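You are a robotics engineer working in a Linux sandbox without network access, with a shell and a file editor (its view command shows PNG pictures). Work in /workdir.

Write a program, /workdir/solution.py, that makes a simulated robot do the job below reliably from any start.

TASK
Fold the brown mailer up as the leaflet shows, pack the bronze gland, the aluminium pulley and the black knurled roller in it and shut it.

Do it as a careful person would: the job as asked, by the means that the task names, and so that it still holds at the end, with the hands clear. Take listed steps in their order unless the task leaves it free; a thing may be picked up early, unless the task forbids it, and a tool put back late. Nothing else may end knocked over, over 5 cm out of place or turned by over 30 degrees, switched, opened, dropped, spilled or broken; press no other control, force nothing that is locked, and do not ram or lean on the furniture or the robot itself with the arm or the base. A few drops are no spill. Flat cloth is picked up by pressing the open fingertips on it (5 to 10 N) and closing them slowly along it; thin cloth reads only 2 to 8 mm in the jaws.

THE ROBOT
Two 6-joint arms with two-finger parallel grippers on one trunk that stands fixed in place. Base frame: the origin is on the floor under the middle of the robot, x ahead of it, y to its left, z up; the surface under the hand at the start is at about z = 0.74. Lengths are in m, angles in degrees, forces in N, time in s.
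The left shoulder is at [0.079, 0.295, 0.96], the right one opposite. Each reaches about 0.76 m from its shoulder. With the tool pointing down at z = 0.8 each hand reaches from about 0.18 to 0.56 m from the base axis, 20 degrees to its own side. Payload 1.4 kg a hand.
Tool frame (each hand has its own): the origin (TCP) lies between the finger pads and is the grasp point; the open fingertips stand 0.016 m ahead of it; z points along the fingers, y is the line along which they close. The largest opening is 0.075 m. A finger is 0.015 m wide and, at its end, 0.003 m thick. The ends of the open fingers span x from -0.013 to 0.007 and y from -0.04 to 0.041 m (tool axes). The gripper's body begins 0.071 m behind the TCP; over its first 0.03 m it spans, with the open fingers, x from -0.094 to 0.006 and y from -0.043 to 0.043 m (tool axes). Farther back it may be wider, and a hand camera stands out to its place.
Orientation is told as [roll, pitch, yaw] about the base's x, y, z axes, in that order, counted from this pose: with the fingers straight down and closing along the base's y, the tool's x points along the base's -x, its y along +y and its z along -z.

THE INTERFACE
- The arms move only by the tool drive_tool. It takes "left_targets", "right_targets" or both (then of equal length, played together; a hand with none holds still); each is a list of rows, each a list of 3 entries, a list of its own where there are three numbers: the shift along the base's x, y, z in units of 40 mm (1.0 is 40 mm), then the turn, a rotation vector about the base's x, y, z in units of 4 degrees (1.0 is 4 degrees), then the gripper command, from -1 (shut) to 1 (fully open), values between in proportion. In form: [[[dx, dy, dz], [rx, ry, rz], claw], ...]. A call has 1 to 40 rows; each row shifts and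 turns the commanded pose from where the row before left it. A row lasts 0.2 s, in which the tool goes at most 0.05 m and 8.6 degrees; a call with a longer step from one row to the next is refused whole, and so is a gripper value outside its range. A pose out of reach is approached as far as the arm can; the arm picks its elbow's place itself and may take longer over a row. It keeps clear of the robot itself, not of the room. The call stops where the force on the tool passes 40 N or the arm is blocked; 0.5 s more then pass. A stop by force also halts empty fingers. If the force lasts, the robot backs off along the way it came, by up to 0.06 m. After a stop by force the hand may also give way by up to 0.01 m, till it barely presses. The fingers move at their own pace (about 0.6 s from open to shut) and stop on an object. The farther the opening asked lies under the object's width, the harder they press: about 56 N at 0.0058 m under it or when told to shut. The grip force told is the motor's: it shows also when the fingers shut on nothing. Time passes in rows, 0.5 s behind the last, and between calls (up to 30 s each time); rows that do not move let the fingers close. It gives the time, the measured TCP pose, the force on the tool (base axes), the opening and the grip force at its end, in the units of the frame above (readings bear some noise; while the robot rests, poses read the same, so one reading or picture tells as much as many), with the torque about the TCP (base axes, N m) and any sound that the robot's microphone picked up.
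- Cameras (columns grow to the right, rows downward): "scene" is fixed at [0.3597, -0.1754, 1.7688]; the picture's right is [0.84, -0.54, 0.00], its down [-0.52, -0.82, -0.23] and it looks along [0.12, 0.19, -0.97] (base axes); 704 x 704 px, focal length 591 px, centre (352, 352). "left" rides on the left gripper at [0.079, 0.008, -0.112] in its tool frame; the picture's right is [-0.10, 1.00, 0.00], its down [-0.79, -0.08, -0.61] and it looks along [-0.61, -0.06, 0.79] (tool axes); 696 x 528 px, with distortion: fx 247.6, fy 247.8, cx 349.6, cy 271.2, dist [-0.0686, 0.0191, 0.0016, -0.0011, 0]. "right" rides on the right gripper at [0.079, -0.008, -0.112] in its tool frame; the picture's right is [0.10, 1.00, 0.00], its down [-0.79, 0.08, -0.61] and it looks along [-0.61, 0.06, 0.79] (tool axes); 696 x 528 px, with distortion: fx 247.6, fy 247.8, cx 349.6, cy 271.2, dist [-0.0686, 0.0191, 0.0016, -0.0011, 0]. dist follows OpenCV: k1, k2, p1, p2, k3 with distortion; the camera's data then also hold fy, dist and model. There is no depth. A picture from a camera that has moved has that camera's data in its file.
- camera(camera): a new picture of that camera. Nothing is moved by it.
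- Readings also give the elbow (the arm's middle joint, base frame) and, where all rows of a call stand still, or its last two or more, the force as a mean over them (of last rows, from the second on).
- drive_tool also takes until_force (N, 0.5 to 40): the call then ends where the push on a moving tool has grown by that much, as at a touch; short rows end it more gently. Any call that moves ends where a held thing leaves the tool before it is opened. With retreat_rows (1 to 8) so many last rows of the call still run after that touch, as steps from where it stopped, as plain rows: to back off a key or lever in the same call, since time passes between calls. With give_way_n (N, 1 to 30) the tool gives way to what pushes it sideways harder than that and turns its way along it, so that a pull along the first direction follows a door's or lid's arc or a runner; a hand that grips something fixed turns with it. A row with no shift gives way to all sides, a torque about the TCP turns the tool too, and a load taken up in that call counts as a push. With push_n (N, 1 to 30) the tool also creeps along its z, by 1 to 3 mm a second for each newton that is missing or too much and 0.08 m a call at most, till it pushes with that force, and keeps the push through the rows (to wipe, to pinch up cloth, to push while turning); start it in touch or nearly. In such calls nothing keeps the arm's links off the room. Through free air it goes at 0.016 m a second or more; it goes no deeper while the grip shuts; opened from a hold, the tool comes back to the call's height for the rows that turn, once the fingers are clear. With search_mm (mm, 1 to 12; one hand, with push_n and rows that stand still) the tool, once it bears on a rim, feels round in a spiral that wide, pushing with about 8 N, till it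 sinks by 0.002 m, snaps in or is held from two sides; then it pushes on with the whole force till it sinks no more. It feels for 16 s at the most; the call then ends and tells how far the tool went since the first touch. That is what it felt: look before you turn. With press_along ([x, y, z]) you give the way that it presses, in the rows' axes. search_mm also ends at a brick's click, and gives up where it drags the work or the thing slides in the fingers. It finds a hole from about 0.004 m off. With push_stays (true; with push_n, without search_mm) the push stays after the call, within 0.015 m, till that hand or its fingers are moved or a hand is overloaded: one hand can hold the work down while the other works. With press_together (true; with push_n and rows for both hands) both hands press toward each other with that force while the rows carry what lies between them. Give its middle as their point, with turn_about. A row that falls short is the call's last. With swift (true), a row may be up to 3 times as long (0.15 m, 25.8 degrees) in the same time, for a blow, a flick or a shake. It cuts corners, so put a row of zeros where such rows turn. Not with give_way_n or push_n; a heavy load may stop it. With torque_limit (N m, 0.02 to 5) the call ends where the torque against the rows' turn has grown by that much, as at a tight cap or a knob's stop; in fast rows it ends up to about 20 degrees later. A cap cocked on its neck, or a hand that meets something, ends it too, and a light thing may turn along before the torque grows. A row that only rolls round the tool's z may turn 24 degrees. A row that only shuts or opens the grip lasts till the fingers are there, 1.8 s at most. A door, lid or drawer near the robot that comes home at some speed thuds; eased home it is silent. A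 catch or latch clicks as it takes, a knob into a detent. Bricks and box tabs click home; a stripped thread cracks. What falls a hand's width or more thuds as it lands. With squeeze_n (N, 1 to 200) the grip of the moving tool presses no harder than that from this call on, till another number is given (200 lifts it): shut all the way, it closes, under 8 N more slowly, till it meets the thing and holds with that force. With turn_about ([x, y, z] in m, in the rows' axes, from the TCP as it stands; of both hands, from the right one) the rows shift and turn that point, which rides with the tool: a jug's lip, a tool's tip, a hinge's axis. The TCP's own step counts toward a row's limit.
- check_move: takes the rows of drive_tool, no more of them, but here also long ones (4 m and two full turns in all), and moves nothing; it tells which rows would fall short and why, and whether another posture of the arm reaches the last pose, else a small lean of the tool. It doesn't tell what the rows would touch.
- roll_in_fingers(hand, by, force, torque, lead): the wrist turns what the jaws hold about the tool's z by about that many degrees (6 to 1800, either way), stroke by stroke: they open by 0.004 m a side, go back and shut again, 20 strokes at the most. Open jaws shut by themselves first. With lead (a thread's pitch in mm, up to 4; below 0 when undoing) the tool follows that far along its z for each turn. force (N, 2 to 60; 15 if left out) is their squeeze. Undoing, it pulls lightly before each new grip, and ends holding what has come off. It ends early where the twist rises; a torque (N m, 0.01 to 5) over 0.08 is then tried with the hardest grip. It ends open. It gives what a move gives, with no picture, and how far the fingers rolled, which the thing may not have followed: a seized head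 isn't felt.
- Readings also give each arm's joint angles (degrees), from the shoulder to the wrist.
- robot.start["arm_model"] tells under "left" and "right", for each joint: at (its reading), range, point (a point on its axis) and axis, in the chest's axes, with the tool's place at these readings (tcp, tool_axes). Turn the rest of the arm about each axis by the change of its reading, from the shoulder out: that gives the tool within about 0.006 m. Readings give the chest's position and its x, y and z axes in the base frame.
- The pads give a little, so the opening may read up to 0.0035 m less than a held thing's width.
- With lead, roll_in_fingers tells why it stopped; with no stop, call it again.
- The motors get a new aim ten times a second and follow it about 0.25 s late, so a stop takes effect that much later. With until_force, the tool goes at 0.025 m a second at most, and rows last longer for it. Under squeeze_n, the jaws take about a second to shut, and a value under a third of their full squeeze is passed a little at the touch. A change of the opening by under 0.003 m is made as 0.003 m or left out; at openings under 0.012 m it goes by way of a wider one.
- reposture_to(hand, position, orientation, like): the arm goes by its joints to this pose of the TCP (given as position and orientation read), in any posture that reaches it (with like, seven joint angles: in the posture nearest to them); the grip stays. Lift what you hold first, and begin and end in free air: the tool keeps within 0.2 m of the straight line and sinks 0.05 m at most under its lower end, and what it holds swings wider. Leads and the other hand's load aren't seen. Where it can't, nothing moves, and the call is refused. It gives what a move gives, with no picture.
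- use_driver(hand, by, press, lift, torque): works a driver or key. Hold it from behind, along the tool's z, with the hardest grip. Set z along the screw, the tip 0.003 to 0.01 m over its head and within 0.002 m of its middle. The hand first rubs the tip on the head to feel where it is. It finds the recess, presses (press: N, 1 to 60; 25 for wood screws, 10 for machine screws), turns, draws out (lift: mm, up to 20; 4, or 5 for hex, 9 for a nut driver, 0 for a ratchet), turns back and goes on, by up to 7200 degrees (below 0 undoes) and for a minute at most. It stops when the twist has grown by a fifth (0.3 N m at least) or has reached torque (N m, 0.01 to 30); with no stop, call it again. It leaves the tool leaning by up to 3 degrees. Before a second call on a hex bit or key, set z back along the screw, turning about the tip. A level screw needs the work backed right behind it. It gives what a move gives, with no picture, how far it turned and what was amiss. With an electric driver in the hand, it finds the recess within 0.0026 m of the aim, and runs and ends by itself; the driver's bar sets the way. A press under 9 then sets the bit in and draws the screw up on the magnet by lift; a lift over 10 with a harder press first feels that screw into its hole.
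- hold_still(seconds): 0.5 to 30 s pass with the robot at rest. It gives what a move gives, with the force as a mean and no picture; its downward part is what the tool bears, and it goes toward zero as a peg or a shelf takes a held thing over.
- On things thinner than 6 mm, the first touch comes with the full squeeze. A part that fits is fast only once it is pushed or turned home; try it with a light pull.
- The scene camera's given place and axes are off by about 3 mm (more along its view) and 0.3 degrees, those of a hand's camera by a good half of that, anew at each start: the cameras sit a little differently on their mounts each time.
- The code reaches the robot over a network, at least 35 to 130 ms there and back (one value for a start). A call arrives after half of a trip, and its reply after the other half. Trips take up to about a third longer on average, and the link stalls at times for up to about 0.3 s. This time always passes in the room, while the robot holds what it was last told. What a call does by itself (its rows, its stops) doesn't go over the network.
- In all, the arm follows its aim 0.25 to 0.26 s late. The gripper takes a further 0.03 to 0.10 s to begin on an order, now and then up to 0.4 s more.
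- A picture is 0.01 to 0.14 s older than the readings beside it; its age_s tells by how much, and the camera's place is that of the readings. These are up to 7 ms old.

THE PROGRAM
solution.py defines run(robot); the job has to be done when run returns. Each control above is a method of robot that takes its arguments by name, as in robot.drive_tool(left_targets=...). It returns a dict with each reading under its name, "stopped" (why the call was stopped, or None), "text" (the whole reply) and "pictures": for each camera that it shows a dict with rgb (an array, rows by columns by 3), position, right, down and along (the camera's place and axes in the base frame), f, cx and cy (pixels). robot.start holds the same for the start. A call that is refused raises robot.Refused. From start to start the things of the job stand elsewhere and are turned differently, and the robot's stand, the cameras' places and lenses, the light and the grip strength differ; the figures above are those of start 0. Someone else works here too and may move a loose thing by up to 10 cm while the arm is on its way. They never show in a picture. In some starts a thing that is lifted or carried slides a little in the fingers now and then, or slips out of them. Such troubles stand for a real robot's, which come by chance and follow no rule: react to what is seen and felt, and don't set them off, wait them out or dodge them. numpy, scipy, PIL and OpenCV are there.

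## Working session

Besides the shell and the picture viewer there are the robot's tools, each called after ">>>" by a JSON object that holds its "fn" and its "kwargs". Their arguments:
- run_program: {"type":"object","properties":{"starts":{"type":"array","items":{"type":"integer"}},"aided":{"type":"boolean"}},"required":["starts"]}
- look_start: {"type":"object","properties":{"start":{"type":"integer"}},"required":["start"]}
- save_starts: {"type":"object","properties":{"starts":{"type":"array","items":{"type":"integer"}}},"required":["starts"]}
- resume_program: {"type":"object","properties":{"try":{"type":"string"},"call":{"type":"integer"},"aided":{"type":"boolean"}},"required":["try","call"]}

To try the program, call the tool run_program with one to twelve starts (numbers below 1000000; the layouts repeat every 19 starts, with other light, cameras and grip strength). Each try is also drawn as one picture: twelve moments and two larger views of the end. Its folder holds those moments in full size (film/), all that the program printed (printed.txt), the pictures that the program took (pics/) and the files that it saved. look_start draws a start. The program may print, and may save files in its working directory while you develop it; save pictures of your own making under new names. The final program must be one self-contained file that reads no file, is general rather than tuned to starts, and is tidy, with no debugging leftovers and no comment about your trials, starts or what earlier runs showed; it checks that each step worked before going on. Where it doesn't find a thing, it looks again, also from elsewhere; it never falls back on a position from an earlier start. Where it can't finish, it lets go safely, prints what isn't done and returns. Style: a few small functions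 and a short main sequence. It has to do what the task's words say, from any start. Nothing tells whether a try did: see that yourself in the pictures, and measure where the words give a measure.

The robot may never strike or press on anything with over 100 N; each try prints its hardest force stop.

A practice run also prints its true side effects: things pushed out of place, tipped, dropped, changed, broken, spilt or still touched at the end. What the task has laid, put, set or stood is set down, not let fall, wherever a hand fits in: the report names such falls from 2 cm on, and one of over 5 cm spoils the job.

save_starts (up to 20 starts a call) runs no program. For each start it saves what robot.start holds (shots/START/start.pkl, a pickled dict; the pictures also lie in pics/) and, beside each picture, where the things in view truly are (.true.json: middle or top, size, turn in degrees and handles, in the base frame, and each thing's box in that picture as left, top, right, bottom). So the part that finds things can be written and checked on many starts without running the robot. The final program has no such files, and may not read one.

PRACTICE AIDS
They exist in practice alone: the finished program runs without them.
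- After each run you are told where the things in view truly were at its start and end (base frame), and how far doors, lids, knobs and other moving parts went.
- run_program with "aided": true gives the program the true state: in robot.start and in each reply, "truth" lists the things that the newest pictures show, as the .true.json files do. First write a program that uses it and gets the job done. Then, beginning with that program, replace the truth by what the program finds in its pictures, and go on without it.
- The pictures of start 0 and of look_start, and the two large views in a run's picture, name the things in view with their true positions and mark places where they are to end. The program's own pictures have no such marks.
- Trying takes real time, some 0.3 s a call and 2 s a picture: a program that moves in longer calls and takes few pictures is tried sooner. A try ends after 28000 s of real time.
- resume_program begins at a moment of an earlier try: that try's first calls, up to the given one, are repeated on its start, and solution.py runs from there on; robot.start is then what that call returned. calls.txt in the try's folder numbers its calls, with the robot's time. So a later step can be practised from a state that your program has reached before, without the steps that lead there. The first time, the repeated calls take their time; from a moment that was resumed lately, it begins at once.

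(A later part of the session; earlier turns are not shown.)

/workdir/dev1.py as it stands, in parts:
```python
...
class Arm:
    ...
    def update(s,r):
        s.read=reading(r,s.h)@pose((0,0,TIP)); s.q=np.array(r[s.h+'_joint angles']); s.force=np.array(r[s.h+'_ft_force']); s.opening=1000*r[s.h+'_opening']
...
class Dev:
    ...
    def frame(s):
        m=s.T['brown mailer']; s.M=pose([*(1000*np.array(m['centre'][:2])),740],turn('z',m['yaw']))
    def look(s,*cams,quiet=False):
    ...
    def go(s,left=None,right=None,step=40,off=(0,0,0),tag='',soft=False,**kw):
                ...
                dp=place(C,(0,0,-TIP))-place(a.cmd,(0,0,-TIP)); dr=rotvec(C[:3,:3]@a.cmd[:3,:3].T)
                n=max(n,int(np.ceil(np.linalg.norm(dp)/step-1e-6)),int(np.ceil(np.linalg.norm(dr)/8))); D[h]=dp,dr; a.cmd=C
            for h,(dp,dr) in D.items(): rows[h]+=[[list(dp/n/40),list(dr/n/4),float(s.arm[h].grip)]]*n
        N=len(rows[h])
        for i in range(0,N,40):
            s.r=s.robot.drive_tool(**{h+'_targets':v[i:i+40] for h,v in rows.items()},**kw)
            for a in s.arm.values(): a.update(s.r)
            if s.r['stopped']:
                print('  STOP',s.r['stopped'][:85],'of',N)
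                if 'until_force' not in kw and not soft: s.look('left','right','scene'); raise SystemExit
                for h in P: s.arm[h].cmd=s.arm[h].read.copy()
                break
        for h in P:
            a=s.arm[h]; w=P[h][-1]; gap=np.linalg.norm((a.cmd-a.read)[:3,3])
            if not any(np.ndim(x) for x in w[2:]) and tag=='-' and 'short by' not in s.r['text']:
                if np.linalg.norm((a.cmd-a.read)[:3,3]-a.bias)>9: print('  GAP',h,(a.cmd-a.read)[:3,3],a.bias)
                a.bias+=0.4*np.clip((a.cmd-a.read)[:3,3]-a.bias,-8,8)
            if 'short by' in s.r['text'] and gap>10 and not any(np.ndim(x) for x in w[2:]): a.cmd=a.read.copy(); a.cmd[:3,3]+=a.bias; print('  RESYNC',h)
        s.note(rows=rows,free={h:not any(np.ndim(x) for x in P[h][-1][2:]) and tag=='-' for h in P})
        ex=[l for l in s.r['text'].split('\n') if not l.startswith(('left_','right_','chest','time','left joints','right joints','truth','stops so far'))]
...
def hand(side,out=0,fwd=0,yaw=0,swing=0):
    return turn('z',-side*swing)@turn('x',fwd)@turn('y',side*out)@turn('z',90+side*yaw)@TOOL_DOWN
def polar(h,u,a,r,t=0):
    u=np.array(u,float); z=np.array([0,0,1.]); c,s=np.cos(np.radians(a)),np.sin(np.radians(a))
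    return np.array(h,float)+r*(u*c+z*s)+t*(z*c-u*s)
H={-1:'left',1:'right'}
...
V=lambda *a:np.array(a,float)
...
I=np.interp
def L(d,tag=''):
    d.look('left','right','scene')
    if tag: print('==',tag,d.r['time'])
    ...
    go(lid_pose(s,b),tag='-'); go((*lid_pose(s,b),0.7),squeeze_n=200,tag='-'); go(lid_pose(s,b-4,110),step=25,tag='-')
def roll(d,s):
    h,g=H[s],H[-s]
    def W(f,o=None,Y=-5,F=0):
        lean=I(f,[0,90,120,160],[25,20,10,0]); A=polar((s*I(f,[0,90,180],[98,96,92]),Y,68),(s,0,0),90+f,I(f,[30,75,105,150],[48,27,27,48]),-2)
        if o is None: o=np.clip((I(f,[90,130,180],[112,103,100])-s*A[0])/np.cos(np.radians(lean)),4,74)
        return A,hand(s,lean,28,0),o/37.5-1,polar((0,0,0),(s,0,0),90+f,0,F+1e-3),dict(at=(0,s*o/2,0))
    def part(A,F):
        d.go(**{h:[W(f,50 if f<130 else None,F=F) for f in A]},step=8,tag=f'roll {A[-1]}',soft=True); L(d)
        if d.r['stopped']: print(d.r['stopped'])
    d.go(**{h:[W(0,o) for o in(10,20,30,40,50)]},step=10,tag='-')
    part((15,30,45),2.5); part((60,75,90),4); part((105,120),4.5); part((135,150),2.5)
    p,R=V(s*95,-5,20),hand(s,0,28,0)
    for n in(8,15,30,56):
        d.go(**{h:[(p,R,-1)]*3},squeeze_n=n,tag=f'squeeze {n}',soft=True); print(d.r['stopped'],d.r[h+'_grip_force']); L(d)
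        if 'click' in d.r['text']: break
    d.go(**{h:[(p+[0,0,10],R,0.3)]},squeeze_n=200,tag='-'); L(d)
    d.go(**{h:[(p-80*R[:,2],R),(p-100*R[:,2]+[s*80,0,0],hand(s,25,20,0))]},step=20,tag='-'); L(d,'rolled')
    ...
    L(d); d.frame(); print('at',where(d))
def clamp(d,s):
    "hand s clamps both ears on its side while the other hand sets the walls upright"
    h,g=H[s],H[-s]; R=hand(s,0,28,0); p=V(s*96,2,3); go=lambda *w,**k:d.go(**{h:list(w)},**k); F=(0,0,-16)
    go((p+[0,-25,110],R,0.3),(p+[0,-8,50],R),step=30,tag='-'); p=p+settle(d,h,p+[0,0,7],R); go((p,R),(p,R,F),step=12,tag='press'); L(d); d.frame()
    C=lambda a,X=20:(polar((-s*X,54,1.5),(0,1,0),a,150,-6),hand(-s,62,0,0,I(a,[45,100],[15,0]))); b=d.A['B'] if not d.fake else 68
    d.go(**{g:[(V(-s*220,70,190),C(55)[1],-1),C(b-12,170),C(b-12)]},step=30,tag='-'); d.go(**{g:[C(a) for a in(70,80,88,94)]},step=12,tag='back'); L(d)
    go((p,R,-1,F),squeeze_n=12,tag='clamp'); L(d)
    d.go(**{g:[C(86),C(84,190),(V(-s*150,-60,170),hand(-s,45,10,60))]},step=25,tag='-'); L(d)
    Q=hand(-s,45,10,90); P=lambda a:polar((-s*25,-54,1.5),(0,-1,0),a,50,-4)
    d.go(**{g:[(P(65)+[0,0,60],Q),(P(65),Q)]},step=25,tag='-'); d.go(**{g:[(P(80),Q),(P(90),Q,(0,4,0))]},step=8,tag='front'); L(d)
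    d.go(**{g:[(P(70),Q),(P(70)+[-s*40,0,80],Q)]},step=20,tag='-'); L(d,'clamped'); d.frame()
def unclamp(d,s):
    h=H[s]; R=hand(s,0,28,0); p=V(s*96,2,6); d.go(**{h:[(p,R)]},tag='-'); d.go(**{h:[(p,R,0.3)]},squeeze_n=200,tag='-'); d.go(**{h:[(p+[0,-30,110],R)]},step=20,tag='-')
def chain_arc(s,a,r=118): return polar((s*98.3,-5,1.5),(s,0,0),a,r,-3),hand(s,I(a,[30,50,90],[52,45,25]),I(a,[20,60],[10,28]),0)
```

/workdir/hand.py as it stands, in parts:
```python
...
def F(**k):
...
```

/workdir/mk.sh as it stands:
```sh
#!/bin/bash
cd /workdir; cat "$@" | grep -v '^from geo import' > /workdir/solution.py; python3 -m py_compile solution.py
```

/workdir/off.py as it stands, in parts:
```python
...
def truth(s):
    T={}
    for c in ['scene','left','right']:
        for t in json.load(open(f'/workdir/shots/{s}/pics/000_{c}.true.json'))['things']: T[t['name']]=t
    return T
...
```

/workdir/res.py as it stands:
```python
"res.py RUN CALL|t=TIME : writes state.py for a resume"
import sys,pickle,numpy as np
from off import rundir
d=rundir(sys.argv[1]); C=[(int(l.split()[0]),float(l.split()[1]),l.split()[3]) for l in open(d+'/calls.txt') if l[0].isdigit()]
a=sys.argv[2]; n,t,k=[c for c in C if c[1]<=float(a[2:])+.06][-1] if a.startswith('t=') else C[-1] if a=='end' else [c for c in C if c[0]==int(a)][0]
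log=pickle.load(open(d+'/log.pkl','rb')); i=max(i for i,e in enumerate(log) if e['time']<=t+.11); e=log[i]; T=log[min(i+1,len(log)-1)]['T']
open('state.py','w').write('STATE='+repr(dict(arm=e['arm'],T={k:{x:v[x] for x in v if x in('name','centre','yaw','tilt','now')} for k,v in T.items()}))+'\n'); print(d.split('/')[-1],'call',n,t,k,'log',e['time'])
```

```bash
cd /workdir
python3 - <<'E'
s=open('dev1.py').read()
i=s.index('def roll(d,s):'); j=s.index('def clamp(')
s=s[:i]+'''def roll(d,s):
    h,g=H[s],H[-s]; go=lambda *w,**k:d.go(**{h:list(w)},**k)
    def W(X,z,lean,F=(0,0),o=48): return V(s*X,I(z,[30,100],[28,10]),z),hand(s,lean,I(z,[30,100],[46,35]),0),o/37.5-1,V(s*F[0],0,F[1]-1e-3),dict(at=(0,s*o/2,0))
    go(*[W(101,116,25,o=o) for o in(10,20,30,40,48)],step=10,tag='-')
    go(W(85,112,25,(-2.5,0)),W(70,99,25,(-2,-2)),W(66,78,25,(-1,-4)),W(65,68,25,(0,-4.5)),step=8,tag='90'); L(d)
    go(W(56,65,25,(-2,-4)),W(54,47,15,(-2,-3)),step=8,tag='120'); L(d)
    go(W(53,32,8,(-2,-2)),step=8,tag='135'); L(d)
    p,R=V(s*95,28,20),hand(s,0,46,0)
    go(*[W(100-o,z,0,(-1,-1),o) for o,z in((38,27),(28,23),(18,20))],step=8,tag='165',soft=True); L(d)
    for n,f in((6,0),(6,10),(6,20),(15,20),(15,30),(30,30)):
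        go(*[(p-[0,0,7*(f>0)],R,-1,V(0,0,-f-1e-3))]*2,squeeze_n=n,step=12,tag=f'squeeze {n} {f}',soft=True); print(d.r['stopped'],d.r[h+'_grip_force']); L(d)
        if 'click' in d.r['text']: break
    go((p,R),tag='-'); go((p,R,0.3),squeeze_n=200,tag='-'); L(d)
    go((p+[0,-20,70],R),(p+[s*80,-20,90],hand(s,25,30,0)),step=20,tag='-'); L(d,'rolled')
'''+s[j:]
open('dev1.py','w').write(s)
E
cat > e.py <<'E'
def run(robot):
    d=Dev(robot,10); s=1; h='right'
    if d.fake: d.T['brown mailer'].update(centre=[.391,.033,.741],yaw=-90); d.frame(); clamp(d,-1); d.go(right=[chain_arc(1,90)])
    L(d); d.frame()
    roll(d,1); unclamp(d,-1); L(d)
E
python3 res.py 052 t=361.2; ./mk.sh geo.py fit0.py cal.py dev1.py state.py e.py; python3 dry.py 10
```

```text
052_start10 call 285 361.2 drive_tool log 361.2
dry ok 28 calls 54 sOFFSET right [-143.4  -93.3  -90.6] [  0.   0. -30.]
OFFSET right [-143.4  -93.3  -90.6] [  0.   0. -30.]
OFFSET right [-143.4  -93.3  -90.6] [  0.   0. -30.]
OFFSET right [-143.4  -93.3  -90.6] [  0.   0. -30.]
```

```bash
cd /workdir; python3 - <<'E'
s=open('dev1.py').read()
s=s.replace("go(*[(p-[0,0,7*(f>0)],R,-1,V(0,0,-f-1e-3))]*2,","go(*[(p-[0,0,7*(f>0)]+R@V(6,0,-87),R,-1,V(0,0,-f-1e-3),dict(at=(6,0,-87)))]*2,")
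open('dev1.py','w').write(s)
E
./mk.sh geo.py fit0.py cal.py dev1.py state.py e.py; python3 dry.py 10
```

```text
dry ok 28 calls 53 sOFFSET right [-93.  -72.8 -79.2] [  0.   0. -30.]
OFFSET right [-93.  -72.8 -79.2] [  0.   0. -30.]
OFFSET right [-93.  -72.8 -79.3] [  0.   0. -30.]
OFFSET right [-93.  -72.8 -79.3] [  0.   0. -30.]
```

```bash
cd /workdir; sed -i 's/(15,30),(30,30))/(15,27),(30,27))/' dev1.py; ./mk.sh geo.py fit0.py cal.py dev1.py state.py e.py; python3 dry.py 10
```

```text
dry ok 28 calls 52 s
```

>>> {"fn": "resume_program", "kwargs": {"try": "052_start10", "call": 285, "aided": true}}

```text
start 10: the program ran to its end; ended at 395 s after 59 calls; force stops 0; side effects: none; picture: runs/053_start10/film.png
truly, at the start (base frame, m): brown mailer middle [0.371, 0.037, 0.741], turned -101.0 degrees; bronze gland middle [0.336, 0.265, 0.748], turned -47.0 degrees; brown mailer inside top [0.375, 0.036, 0.743], turned -101.0 degrees; aluminium pulley middle [0.535, 0.243, 0.748], turned -148.0 degrees; black knurled roller middle [0.556, -0.235, 0.748], turned 101.0 degrees; brown mailer right outer wall middle [0.346, -0.092, 0.741], turned to -0.0 degrees (shut 90.0, open 0.0); brown mailer left front ear middle [0.31, 0.17, 0.741], turned to -0.0 degrees (shut 90.0, open 0.0); brown mailer right wall top middle [0.339, -0.128, 0.741], turned to 0.0 degrees (shut 90.0, open 0.0); brown mailer left outer wall middle [0.397, 0.166, 0.741], turned to -0.0 degrees (shut 90.0, open 0.0); brown mailer left wall top middle [0.404, 0.201, 0.741], turned to 0.0 degrees (shut 90.0, open 0.0); brown mailer right front ear middle [0.265, -0.064, 0.741], turned to -0.0 degrees (shut 90.0, open 0.0); brown mailer right inner wall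 middle [0.333, -0.163, 0.741], turned to 0.0 degrees (shut 90.0, open 0.0); brown mailer left inner wall middle [0.41, 0.236, 0.741], turned to 0.0 degrees (shut 90.0, open 0.0); brown mailer right back ear middle [0.433, -0.096, 0.741], turned to 0.0 degrees (shut 90.0, open 0.0); brown mailer left back ear middle [0.478, 0.137, 0.741], turned to 0.0 degrees (shut 90.0, open 0.0); brown mailer front wall middle [0.286, 0.053, 0.741], turned to 0.0 degrees (shut 90.0, open 0.0)
truly, at the end (base frame, m): brown mailer middle [0.448, 0.005, 0.741], turned -86.0 degrees; bronze gland middle [0.351, 0.442, 0.748], turned -15.0 degrees; brown mailer inside top [0.452, 0.005, 0.743], turned -86.0 degrees; aluminium pulley middle [0.453, 0.438, 0.748], turned -122.0 degrees; black knurled roller middle [0.386, -0.437, 0.748], turned 72.0 degrees; brown mailer right wall top middle [0.457, -0.136, 0.795], turned to 44.6 degrees (shut 90.0, open 0.0); brown mailer right inner wall middle [0.455, -0.106, 0.81], turned to 65.0 degrees (shut 90.0, open 0.0); brown mailer right front ear middle [0.419, -0.096, 0.776], turned to 79.0 degrees (shut 90.0, open 0.0); brown mailer right outer wall middle [0.456, -0.115, 0.766], turned to 48.6 degrees (shut 90.0, open 0.0); brown mailer left front ear middle [0.405, 0.105, 0.776], turned to 72.4 degrees (shut 90.0, open 0.0); brown mailer left lid wing middle [0.527, 0.122, 0.855], turned to -0.6 degrees (shut 90.0, open 0.0); brown mailer left back ear middle [0.482, 0.11, 0.778], turned to 72.3 degrees (shut 90.0, open 0.0); brown mailer right back ear middle [0.495, -0.093, 0.778], turned to 75.1 degrees (shut 90.0, open 0.0); brown mailer left outer wall middle [0.44, 0.136, 0.742], turned to 0.3 degrees (shut 90.0, open 0.0);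 brown mailer front wall middle [0.389, 0.001, 0.774], turned to 81.6 degrees (shut 90.0, open 0.0); brown mailer right lid wing middle [0.542, -0.1, 0.855], turned to -1.4 degrees (shut 90.0, open 0.0)
truly, parts that move: brown mailer right outer wall turns from 90 (shut) to 0 (open) degrees: -0 at the start, -0 to 90.3 on the way, 48.6 at the end; brown mailer left front ear turns from 90 (shut) to 0 (open) degrees: -0 at the start, -0 to 140.8 on the way, 72.4 at the end; brown mailer right wall top turns from 90 (shut) to 0 (open) degrees: 0 at the start, 0 to 82.4 on the way, 44.6 at the end; brown mailer left outer wall turns from 90 (shut) to 0 (open) degrees: -0 at the start, -0 to 2.9 on the way, 0.3 at the end; brown mailer left wall top turns from 90 (shut) to 0 (open) degrees: 0 at the start, 0 to 1.1 on the way, 0.9 at the end; brown mailer right front ear turns from 90 (shut) to 0 (open) degrees: -0 at the start, -0 to 143.9 on the way, 79 at the end; brown mailer right inner wall turns from 90 (shut) to 0 (open) degrees: 0 at the start, 0 to 110.5 on the way, 65 at the end; brown mailer left inner wall turns from 90 (shut) to 0 (open) degrees: 0 at the start, 0 to 0.4 on the way, 0.4 at the end
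  LOOK [0. 0.] -90.0 tilt 0 lbe=89 lfe=88 lwt=1 rbe=88 rfe=87 riw=4 rlw=2 row=80 rwt=12
90 r [86.  21.9 60.6] F[-0.4 -0.5  3.7] o48
  LOOK [0. 0.] -90.0 tilt 0 B=87 lbe=89 lfe=88 lwt=1 rbe=89 rfe=88 riw=22 rlw=1 row=86 rwt=82
120 r [75.  26.5 43.3] F[1.7 0.7 1.5] o48
  LOOK [0. 0.] -90.0 tilt 0 B=87 lbe=89 lfe=88 lwt=1 rfe=95 riw=46 rlw=-2 row=90 rwt=82
135 r [74.4 31.  33. ] F[ 0.8 -0.4  2. ] o48
  LOOK [-1.  0.] -90.0 tilt 0 B=87 lbe=89 lfe=88 lwt=1 rfe=94 riw=57 rlw=-2 row=90 rwt=81
  STOP stopped in row 4 (right hand): the held thing left the tool; the commanded pose is no of 4
165 r [90.7 33.5 26.3] F[ 0.6 -1.   0.6] o18
  LOOK [-1.  2.] -90.0 tilt 0 B=87 lbe=89 lfe=88 lwt=1 rbe=90 rfe=90 riw=102 rlw=-2 row=90 rwt=69
squeeze 6 0 r [93.3 34.3 24.4] F[ 1.8 -3.2  4.7] o11
None 8.3
  LOOK [-2.  2.] -90.0 tilt 0 B=87 lbe=89 lfe=88 lwt=1 rbe=90 rfe=90 riw=110 rlw=-2 row=90 rwt=70
squeeze 6 10 r [92.4 31.4 21.5] F[ 0.7 -1.8 17.3] o9
None 33.1
  LOOK [-3.  2.] -90.0 tilt 0 B=87 lbe=89 lfe=88 lwt=1 rbe=90 rfe=90 riw=110 rlw=-1 row=90 rwt=70
squeeze 6 20 r [92.1 28.2 18.5] F[ 0.2 -1.6 23.5] o9
None 33.2
  LOOK [-3.  1.] -90.0 tilt 0 B=87 lbe=89 lfe=88 lwt=1 rbe=90 rfe=90 riw=110 rlw=-1 row=90 rwt=70
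squeeze 15 20 r [92.3 28.2 18.4] F[ 0.6 -1.7 25.6] o9
None 33.4
  LOOK [-3.  1.] -90.0 tilt 0 B=87 lbe=89 lfe=88 lwt=1 rbe=90 rfe=90 riw=110 rlw=-1 row=90 rwt=70
squeeze 15 27 r [93.7 23.5 12. ] F[-0.9 -0.7 29.5] o9
None 33.3
  LOOK [-3.  1.] -90.0 tilt 0 B=87 lbe=89 lfe=88 lwt=1 rbe=90 rfe=90 riw=110 rlw=-1 row=90 rwt=70
squeeze 30 27 r [93.7 23.5 12. ] F[-0.1 -0.2 29.5] o9
None 32.9
  LOOK [-3.  1.] -90.0 tilt 0 B=87 lbe=89 lfe=88 lwt=1 rbe=90 rfe=90 riw=110 rlw=-1 row=90 rwt=70
  GAP right [-5.7 -9.  -9.9] [-0.1 -2.7 -4. ]
  LOOK [-2.  2.] -90.0 tilt 0 B=87 lbe=89 lfe=88 lwt=1 rfe=89 riw=88 rlw=-1 row=88 rwt=66
  GAP right [ 1.5 -2.3  2.6] [-2.4 -5.2 -6.3]
  LOOK [-2. -1.] -91.0 tilt 0 B=87 F=82 lbe=88 lfe=88 lwt=1 riw=66 rlw=-1 row=50 rwt=45
== rolled 389.8
  GAP left [-55.2  23.6 -33.6] [-1.1  0.5 -0.9]
  GAP left [-62.   28.8 -39.1] [-4.3  3.7 -4.1]
  GAP left [-60.8  26.4 -35.9] [-7.5  6.9 -7.3]
  LOOK [27. 59.] -86.0 tilt 0 F=82 lbe=72 lfe=72 rbe=75 rfe=79 riw=65 rlw=-1 row=49 rwt=45
```

```bash
cd /workdir; ls runs/053_start10/pics | tail -30 | grep png | tr '\n' ' '; python3 - <<'E'
import glob,cv2,numpy as np
F=sorted(glob.glob('/workdir/runs/053_start10/pics/*.png'))
L=[f for f in F if 'left' in f]; R=[f for f in F if 'right' in f]
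a=cv2.imread(R[-5]); b=cv2.imread(L[-5]); c=cv2.imread(R[-3]); d=cv2.imread(L[-3])
g=lambda im:(255*(im/255.)**0.6).astype(np.uint8)
cv2.imwrite('/workdir/v/a.png',np.vstack([np.hstack([g(a),g(b)]),np.hstack([g(c),g(d)])])); print(R[-5],R[-3])
E
```

```text
360_left.png 361_right.png 362_scene.png 364_left.png 365_right.png 366_scene.png 369_left.png 370_right.png 371_scene.png 373_left.png 374_right.png 375_scene.png 379_left.png 380_right.png 381_scene.png /workdir/runs/053_start10/pics/361_right.png /workdir/runs/053_start10/pics/370_right.png
```

View /workdir/v/a.png

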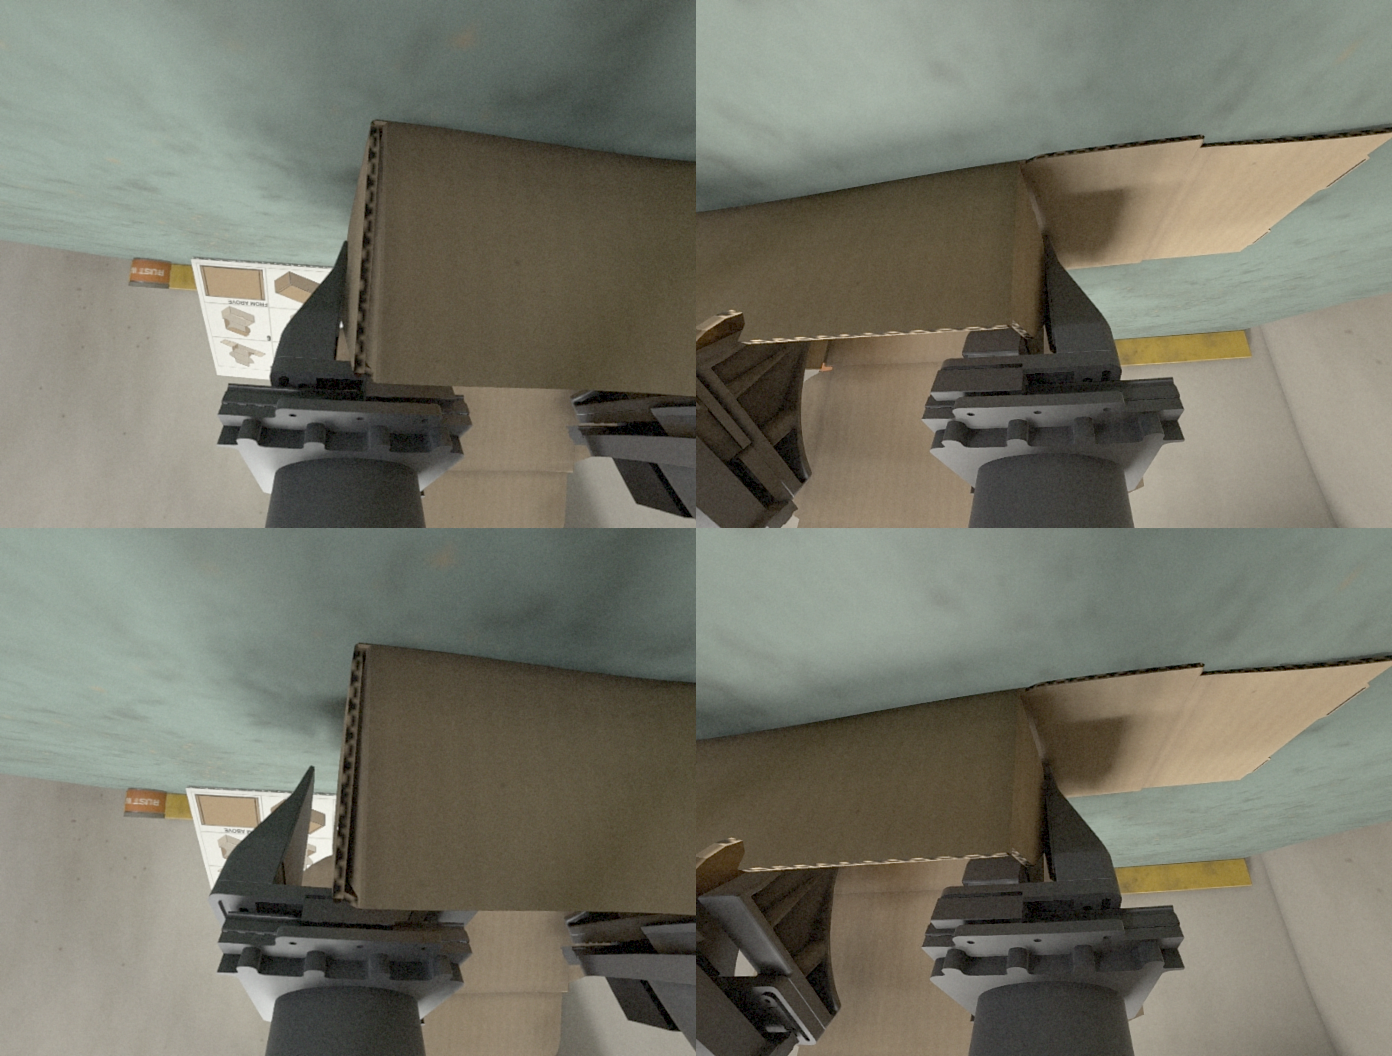

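```bash
cd /workdir
python3 - <<'E'
s=open('dev1.py').read()
s=s.replace("for h in P: s.arm[h].cmd=s.arm[h].read.copy()\n","for a in s.arm.values(): a.cmd=a.read.copy()\n").replace("print('  STOP',s.r['stopped'][:85],'of',N)","print('  STOP',s.r['stopped'][:185],'of',N)")
open('dev1.py','w').write(s)
E
grep -n drive runs/053_start10/calls.txt | tail -18 | head -6
cat > e.py <<'E'
def run(robot):
    d=Dev(robot,10); s=1; h='right'; go=lambda *w,**k:d.go(**{h:list(w)},**k)
    if d.fake: d.T['brown mailer'].update(centre=[.391,.033,.741],yaw=-90); d.frame(); clamp(d,-1); d.go(right=[chain_arc(1,90)])
    L(d); d.frame(); R=hand(s,0,46,0)
    def W(o,f,z=14,x=-1): return V(s*(100-o/2),28,z)+R@V(6,0,-87),R,o/37.5-1,V(s*x,0,-f-1e-3),dict(at=(6,0,-87))
    def show():
        d.look('left','right','scene',quiet=True); print('   ',{k:d.A[k] for k in('row','rwt','riw','rfe','F','B')},d.r[h+'_grip_force'])
    for o,f,z in((38,0,26),(28,0,22),(20,0,20),(20,8,14),(20,15,14),(16,15,14),(12.5,15,14),(9.2,15,14),(9.2,25,14),(6,25,14),(6,25,14)):
        go(W(o,f,z),W(o,f,z),step=8,tag=f'{o} {f}',soft=True); show()
        if d.r['stopped']: d.go(left=[(V(-96,2,3),hand(-1,0,28,0),(0,0,-16))],tag='-',step=15)
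        if 'click' in d.r['text']: break
    d.look('right'); go(W(13,25),W(13,25),step=8,tag='open',soft=True); show()
    go(W(40,5),W(40,5),step=8,tag='open',soft=True); show()
E
python3 res.py 053 t=371.5; ./mk.sh geo.py fit0.py cal.py dev1.py state.py e.py; python3 dry.py 10
```

```text
285:285 361.2 s drive_tool
289:289 363.5 s drive_tool
290:290 367.4 s drive_tool
294:294 369.6 s drive_tool
298:298 371.0 s drive_tool
302:302 373.6 s drive_tool
053_start10 call 301 371.4 camera log 371.0
dry ok 24 calls 47 s
```

>>> {"fn": "resume_program", "kwargs": {"try": "053_start10", "call": 301, "aided": true}}

```text
start 10: the program ran to its end; ended at 402 s after 57 calls; force stops 0; side effects: parts mailer is still touched; parts mailer left front ear is still touched; parts mailer left back ear is still touched; parts mailer left side is still touched; parts mailer right roll is still touched; picture: runs/054_start10/film.png
truly, at the start (base frame, m): brown mailer middle [0.371, 0.037, 0.741], turned -101.0 degrees; bronze gland middle [0.336, 0.265, 0.748], turned -47.0 degrees; brown mailer inside top [0.375, 0.036, 0.743], turned -101.0 degrees; aluminium pulley middle [0.535, 0.243, 0.748], turned -148.0 degrees; black knurled roller middle [0.556, -0.235, 0.748], turned 101.0 degrees; brown mailer right outer wall middle [0.346, -0.092, 0.741], turned to -0.0 degrees (shut 90.0, open 0.0); brown mailer left front ear middle [0.31, 0.17, 0.741], turned to -0.0 degrees (shut 90.0, open 0.0); brown mailer right wall top middle [0.339, -0.128, 0.741], turned to 0.0 degrees (shut 90.0, open 0.0); brown mailer left outer wall middle [0.397, 0.166, 0.741], turned to -0.0 degrees (shut 90.0, open 0.0); brown mailer left wall top middle [0.404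, 0.201, 0.741], turned to 0.0 degrees (shut 90.0, open 0.0); brown mailer right front ear middle [0.265, -0.064, 0.741], turned to -0.0 degrees (shut 90.0, open 0.0); brown mailer right inner wall middle [0.333, -0.163, 0.741], turned to 0.0 degrees (shut 90.0, open 0.0); brown mailer left inner wall middle [0.41, 0.236, 0.741], turned to 0.0 degrees (shut 90.0, open 0.0); brown mailer right back ear middle [0.433, -0.096, 0.741], turned to 0.0 degrees (shut 90.0, open 0.0); brown mailer left back ear middle [0.478, 0.137, 0.741], turned to 0.0 degrees (shut 90.0, open 0.0); brown mailer front wall middle [0.286, 0.053, 0.741], turned to 0.0 degrees (shut 90.0, open 0.0)
truly, at the end (base frame, m): brown mailer middle [0.391, 0.034, 0.741], turned -90.0 degrees; bronze gland middle [0.351, 0.442, 0.748], turned -15.0 degrees; aluminium pulley middle [0.453, 0.438, 0.748], turned -122.0 degrees; black knurled roller middle [0.386, -0.437, 0.748], turned 72.0 degrees; brown mailer right inner wall middle [0.391, -0.057, 0.777], turned to 109.9 degrees (shut 90.0, open 0.0); brown mailer right outer wall middle [0.391, -0.064, 0.775], turned to 90.4 degrees (shut 90.0, open 0.0); brown mailer left front ear middle [0.356, 0.13, 0.776], turned to 88.3 degrees (shut 90.0, open 0.0); brown mailer left back ear middle [0.423, 0.13, 0.774], turned to 88.3 degrees (shut 90.0, open 0.0); brown mailer left outer wall middle [0.391, 0.166, 0.741], turned to -0.0 degrees (shut 90.0, open 0.0); brown mailer right front ear middle [0.356, -0.061, 0.776], turned to 90.0 degrees (shut 90.0, open 0.0); brown mailer left wall top middle [0.391, 0.202, 0.742], turned to 1.0 degrees (shut 90.0, open 0.0); brown mailer back wall middle [0.447, 0.034, 0.775], turned to 86.9 degrees (shut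 90.0, open 0.0); brown mailer right lid wing middle [0.452, -0.077, 0.86], turned to -1.4 degrees (shut 90.0, open 0.0); brown mailer left inner wall middle [0.391, 0.238, 0.742], turned to 0.1 degrees (shut 90.0, open 0.0); brown mailer front wall middle [0.332, 0.034, 0.774], turned to 82.0 degrees (shut 90.0, open 0.0); brown mailer left lid wing middle [0.452, 0.145, 0.86], turned to -0.6 degrees (shut 90.0, open 0.0)
truly, parts that move: brown mailer right outer wall turns from 90 (shut) to 0 (open) degrees: -0 at the start, -0 to 90.4 on the way, 90.4 at the end; brown mailer left front ear turns from 90 (shut) to 0 (open) degrees: -0 at the start, -0 to 88.3 on the way, 88.3 at the end; brown mailer right wall top turns from 90 (shut) to 0 (open) degrees: 0 at the start, 0 to 82.4 on the way, 68.7 at the end; brown mailer left outer wall turns from 90 (shut) to 0 (open) degrees: -0 at the start, -0 to 0.1 on the way, -0 at the end; brown mailer left wall top turns from 90 (shut) to 0 (open) degrees: 0 at the start, 0 to 1 on the way, 1 at the end; brown mailer right front ear turns from 90 (shut) to 0 (open) degrees: -0 at the start, -0 to 94.8 on the way, 90 at the end; brown mailer right inner wall turns from 90 (shut) to 0 (open) degrees: 0 at the start, 0 to 109.9 on the way, 109.9 at the end; brown mailer left inner wall turns from 90 (shut) to 0 (open) degrees: 0 at the start, 0 to 0.1 on the way, 0.1 at the end
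  LOOK [0. 0.] -90.0 tilt 0 B=87 lbe=89 lfe=88 lwt=1 rbe=90 rfe=94 riw=57 rlw=-2 row=90 rwt=81
38 0 r [81.8 33.  29.4] F[ 1.5 -0.7  0.9] o38
    {'row': 88.7, 'rwt': 77.9, 'riw': 72.5, 'rfe': 89.2, 'F': 81.7, 'B': 87.0} 1.0
28 0 r [87.2 34.6 27.9] F[ 1.3 -1.5  0.3] o29
    {'row': 89.6, 'rwt': 76.5, 'riw': 85.0, 'rfe': 90.7, 'F': 81.7, 'B': 86.9} 2.9
20 0 r [89.9 35.4 25.9] F[ 0.8 -0.4  2.6] o18
    {'row': 90.0, 'rwt': 69.6, 'riw': 101.3, 'rfe': 89.8, 'F': 81.7, 'B': 86.9} 1.5
20 8 r [88.7 33.1 23.1] F[ 0.6 -0.5 10.8] o18
    {'row': 89.9, 'rwt': 71.7, 'riw': 98.8, 'rfe': 89.5, 'F': 81.8, 'B': 86.9} 1.3
20 15 r [88.1 31.4 21.4] F[ 0.3 -1.7 16.5] o18
    {'row': 89.8, 'rwt': 74.0, 'riw': 93.6, 'rfe': 89.5, 'F': 82.0, 'B': 87.0} 0.5
  STOP stopped in row 2 (right hand): the held thing left the tool; the commanded pose is now the measured one of 2
16 15 r [91.2 36.5 26.5] F[-0.8  0.3  0.1] o16
    {'row': 89.7, 'rwt': 69.5, 'riw': 106.9, 'rfe': 89.5, 'F': 82.0, 'B': 86.7} 0.2
12.5 15 r [89.6 31.8 20.9] F[ 3.4 -2.4 21.1] o12
    {'row': 90.0, 'rwt': 69.3, 'riw': 107.0, 'rfe': 89.6, 'F': 82.0, 'B': 86.9} 8.5
9.2 15 r [91.2 32.7 21. ] F[ 3.1 -2.3 22.1] o10
    {'row': 90.2, 'rwt': 69.0, 'riw': 109.1, 'rfe': 89.8, 'F': 82.0, 'B': 86.9} 14.1
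9.2 25 r [93.6 26.6 14. ] F[ 1.7 -1.7 26.9] o10
    {'row': 89.9, 'rwt': 69.4, 'riw': 109.0, 'rfe': 89.5, 'F': 82.0, 'B': 86.9} 13.0
6 25 r [93.6 26.8 14.5] F[ 1.1 -1.1 26.1] o9
    {'row': 90.1, 'rwt': 71.0, 'riw': 109.1, 'rfe': 89.6, 'F': 82.0, 'B': 86.9} 34.4
6 25 r [94.  26.6 13.5] F[ 1.6 -0.1 27.4] o9
    {'row': 90.0, 'rwt': 71.3, 'riw': 108.9, 'rfe': 89.6, 'F': 82.0, 'B': 86.9} 34.1
  LOOK [-1.  2.] -90.0 tilt 0 B=87 lbe=88 lfe=88 lwt=1 rbe=90 rfe=90 riw=109 rlw=-1 row=90 rwt=71
open r [91.5 26.3 12.8] F[ 2.4 -2.7 26.8] o13
    {'row': 89.8, 'rwt': 69.6, 'riw': 109.1, 'rfe': 89.5, 'F': 82.0, 'B': 86.9} 0.9
open r [78.  33.5 23.1] F[ 3.2 -1.9 11.2] o40
    {'row': 90.4, 'rwt': 68.7, 'riw': 109.9, 'rfe': 90.0, 'F': 82.0, 'B': 86.9} 1.6
```

```bash
cd /workdir; python3 - <<'E'
from off import *
T=truth(10)
for n,t in T.items():
    if 'right' in n or n in('brown mailer','brown mailer inside'): print({k:v for k,v in t.items() if k not in('box',)})
import glob
F=sorted(glob.glob('runs/048_start10/pics/*_left.png'))
a=cv2.imread(F[-3]); b=cv2.imread(sorted(glob.glob('runs/047_start10/pics/*_right.png'))[-1]); print(F[-3])
g=lambda im:(255*(im/255.)**0.7).astype(np.uint8)
A=cv2.resize(g(a[80:180,350:600]),None,fx=5,fy=5,interpolation=cv2.INTER_CUBIC); B=cv2.resize(g(b[10:110,150:400]),None,fx=5,fy=5,interpolation=cv2.INTER_CUBIC)
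cv2.imwrite('v/a.png',np.vstack([A,B]))
E
```

```text
{'name': 'brown mailer', 'centre': [0.371, 0.037, 0.741], 'size': [0.196, 0.108, 0.003], 'yaw': -101.0, 'tilt': 0, 'foot_top_z': [0.74, 0.743]}
{'name': 'brown mailer inside', 'top': [0.375, 0.036, 0.743], 'size': [0.152, 0.081], 'yaw': -101.0}
{'name': 'brown mailer right outer wall', 'centre': [0.346, -0.092, 0.741], 'moves': 'turns', 'axis': [-0.98, 0.19, 0.0], 'pivot': [0.353, -0.06, 0.741], 'now': -0.0, 'shut_open': [90.0, 0.0]}
{'name': 'brown mailer right wall top', 'centre': [0.339, -0.128, 0.741], 'moves': 'turns', 'axis': [-0.98, 0.19, 0.0], 'pivot': [0.34, -0.125, 0.741], 'now': 0.0, 'shut_open': [90.0, 0.0]}
{'name': 'brown mailer right front ear', 'centre': [0.265, -0.064, 0.741], 'handles': [[0.265, -0.082, 0.741]], 'moves': 'turns', 'axis': [-0.98, 0.19, 0.0], 'pivot': [0.267, -0.04, 0.741], 'now': -0.0, 'shut_open': [90.0, 0.0]}
{'name': 'brown mailer right inner wall', 'centre': [0.333, -0.163, 0.741], 'handles': [[0.328, -0.188, 0.741]], 'moves': 'turns', 'axis': [-0.98, 0.19, 0.0], 'pivot': [0.339, -0.131, 0.741], 'now': 0.0, 'shut_open': [90.0, 0.0]}
{'name': 'brown mailer right back ear', 'centre': [0.433, -0.096, 0.741], 'handles': [[0.426, -0.113, 0.741]], 'moves': 'turns', 'axis': [-0.98, 0.19, 0.0], 'pivot': [0.439, -0.073, 0.741], 'now': 0.0, 'shut_open': [90.0, 0.0]}
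runs/048_start10/pics/271_left.png
```

View /workdir/v/a.png

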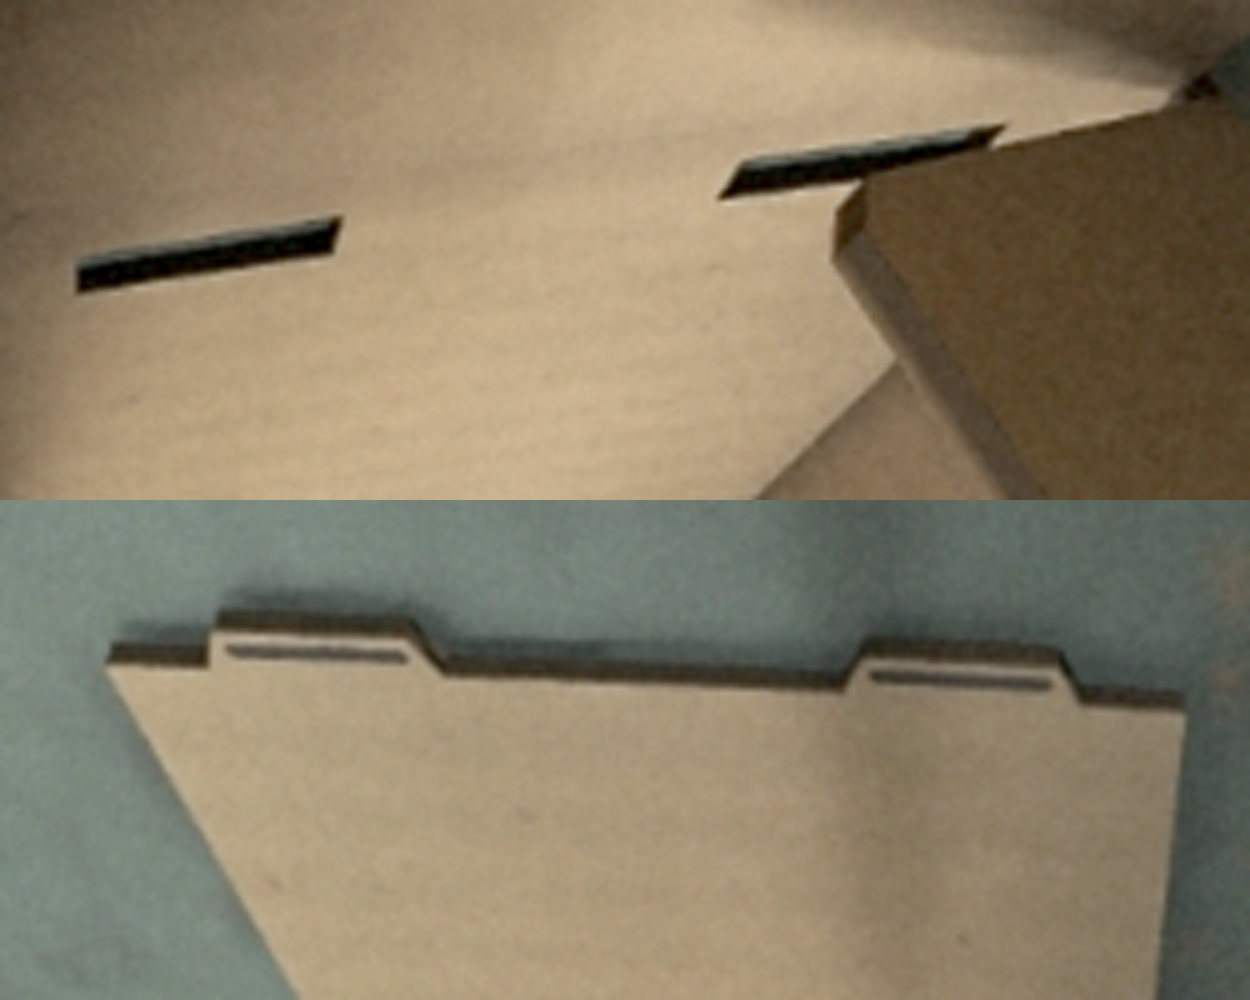

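```bash
cd /workdir
python3 - <<'E'
s=open('dev1.py').read()
i=s.index("    go((p,R,-1,F),squeeze_n=12,tag='clamp')"); j=s.index('def unclamp(')
s=s[:i]+'''    go((p,R,-0.65,F),tag='-'); go((p,R,-1,F),(p,R,-1,F),squeeze_n=6,tag='clamp'); print(d.r[h+'_grip_force']); L(d)
    d.go(**{g:[C(86),C(84,190),(V(-s*150,-60,170),hand(-s,45,10,60))]},step=25,tag='-'); print(d.r[h+'_grip_force']); L(d)
    Q=hand(-s,50,10,90); P=lambda a:polar((s*12,-54,1.5),(0,-1,0),a,50,-4)
    d.go(**{g:[(P(65)+[-s*30,0,60],Q),(P(65),Q)]},step=25,tag='-')
    for f in(3,6,9):
        d.go(**{g:[(P(88),Q,(0,f,0))],h:[(p,R,(0,-f,-16),dict(M=(f*.045,0,s*f*.085)))]},step=8,tag='front'); L(d)
        if d.A['F']>87: break
    d.go(**{g:[(P(70),Q),(P(70)+[-s*40,0,80],Q)],h:[(p,R,F)]},step=20,tag='-'); L(d,'clamped'); d.frame()
'''+s[j:]
i=s.index("    go(*[W(100-o,z,0,(-1,-1),o)"); j=s.index("def clamp(")
s=s[:i]+'''    def P(o,f,z=14): return V(s*(100-o/2),28,z)+R@V(6,0,-87),R,o/37.5-1,V(-s,0,-f-1e-3),dict(at=(6,0,-87))
    for o,f,z in((38,0,26),(26,0,22),(16,0,20),(9,0,20),(9,10,14),(6,20,14)):
        go(P(o,f,z),P(o,f,z),step=8,tag=f'{o} {f}',soft=True); L(d)
        if d.r['stopped']: d.go(**{g:[(V(-s*96,2,3),hand(-s,0,28,0),(0,0,-16))]},tag='-',step=15)
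        if 'click' in d.r['text']: break
    go((p,R),tag='-'); go((p,R,0.3),squeeze_n=200,tag='-',soft=True); L(d)
    go((p+[0,-20,70],R),(p+[s*80,-20,90],hand(s,25,30,0)),step=20,tag='-'); L(d,'rolled')
'''+s[j:]
open('dev1.py','w').write(s)
E
cat > e.py <<'E'
def run(robot):
    d=Dev(robot,10); s=1; h='right'; C=lambda *a:chain_arc(1,*a)
    if d.fake: d.T['brown mailer'].update(centre=[.377,.033,.741],yaw=-94); d.frame(); d.go(left=[(V(-130,-60,130),hand(-1,45,0,90))],right=[(V(280,0,110),C(30)[1])])
    L(d); d.frame(); clamp(d,-1)
    d.go(right=[(V(280,0,150),C(30)[1]),C(10,160)]+[C(a) for a in(15,45,60,75,90)],step=18,tag='up'); L(d,'up')
    roll(d,1); unclamp(d,-1); L(d)
E
python3 res.py 052 t=321.4; ./mk.sh geo.py fit0.py cal.py dev1.py state.py e.py; python3 dry.py 10
```

```text
052_start10 call 253 321.4 drive_tool log 321.4
dry ok 31 calls 64 scall 11 e.py:[4, -6]  l keepout=-0@6/6 cam
call 12 e.py:[4, -6]  l keepout=-14@3/3 cam
OFFSET left [-127.5   48.5  -42.4] [ -9.    0.6 -16. ]
call 13 e.py:[4, -6]  l keepout=-27@3/3 cam
call 14 e.py:[4, -4]  l keepout=-19@1/10 cam
```

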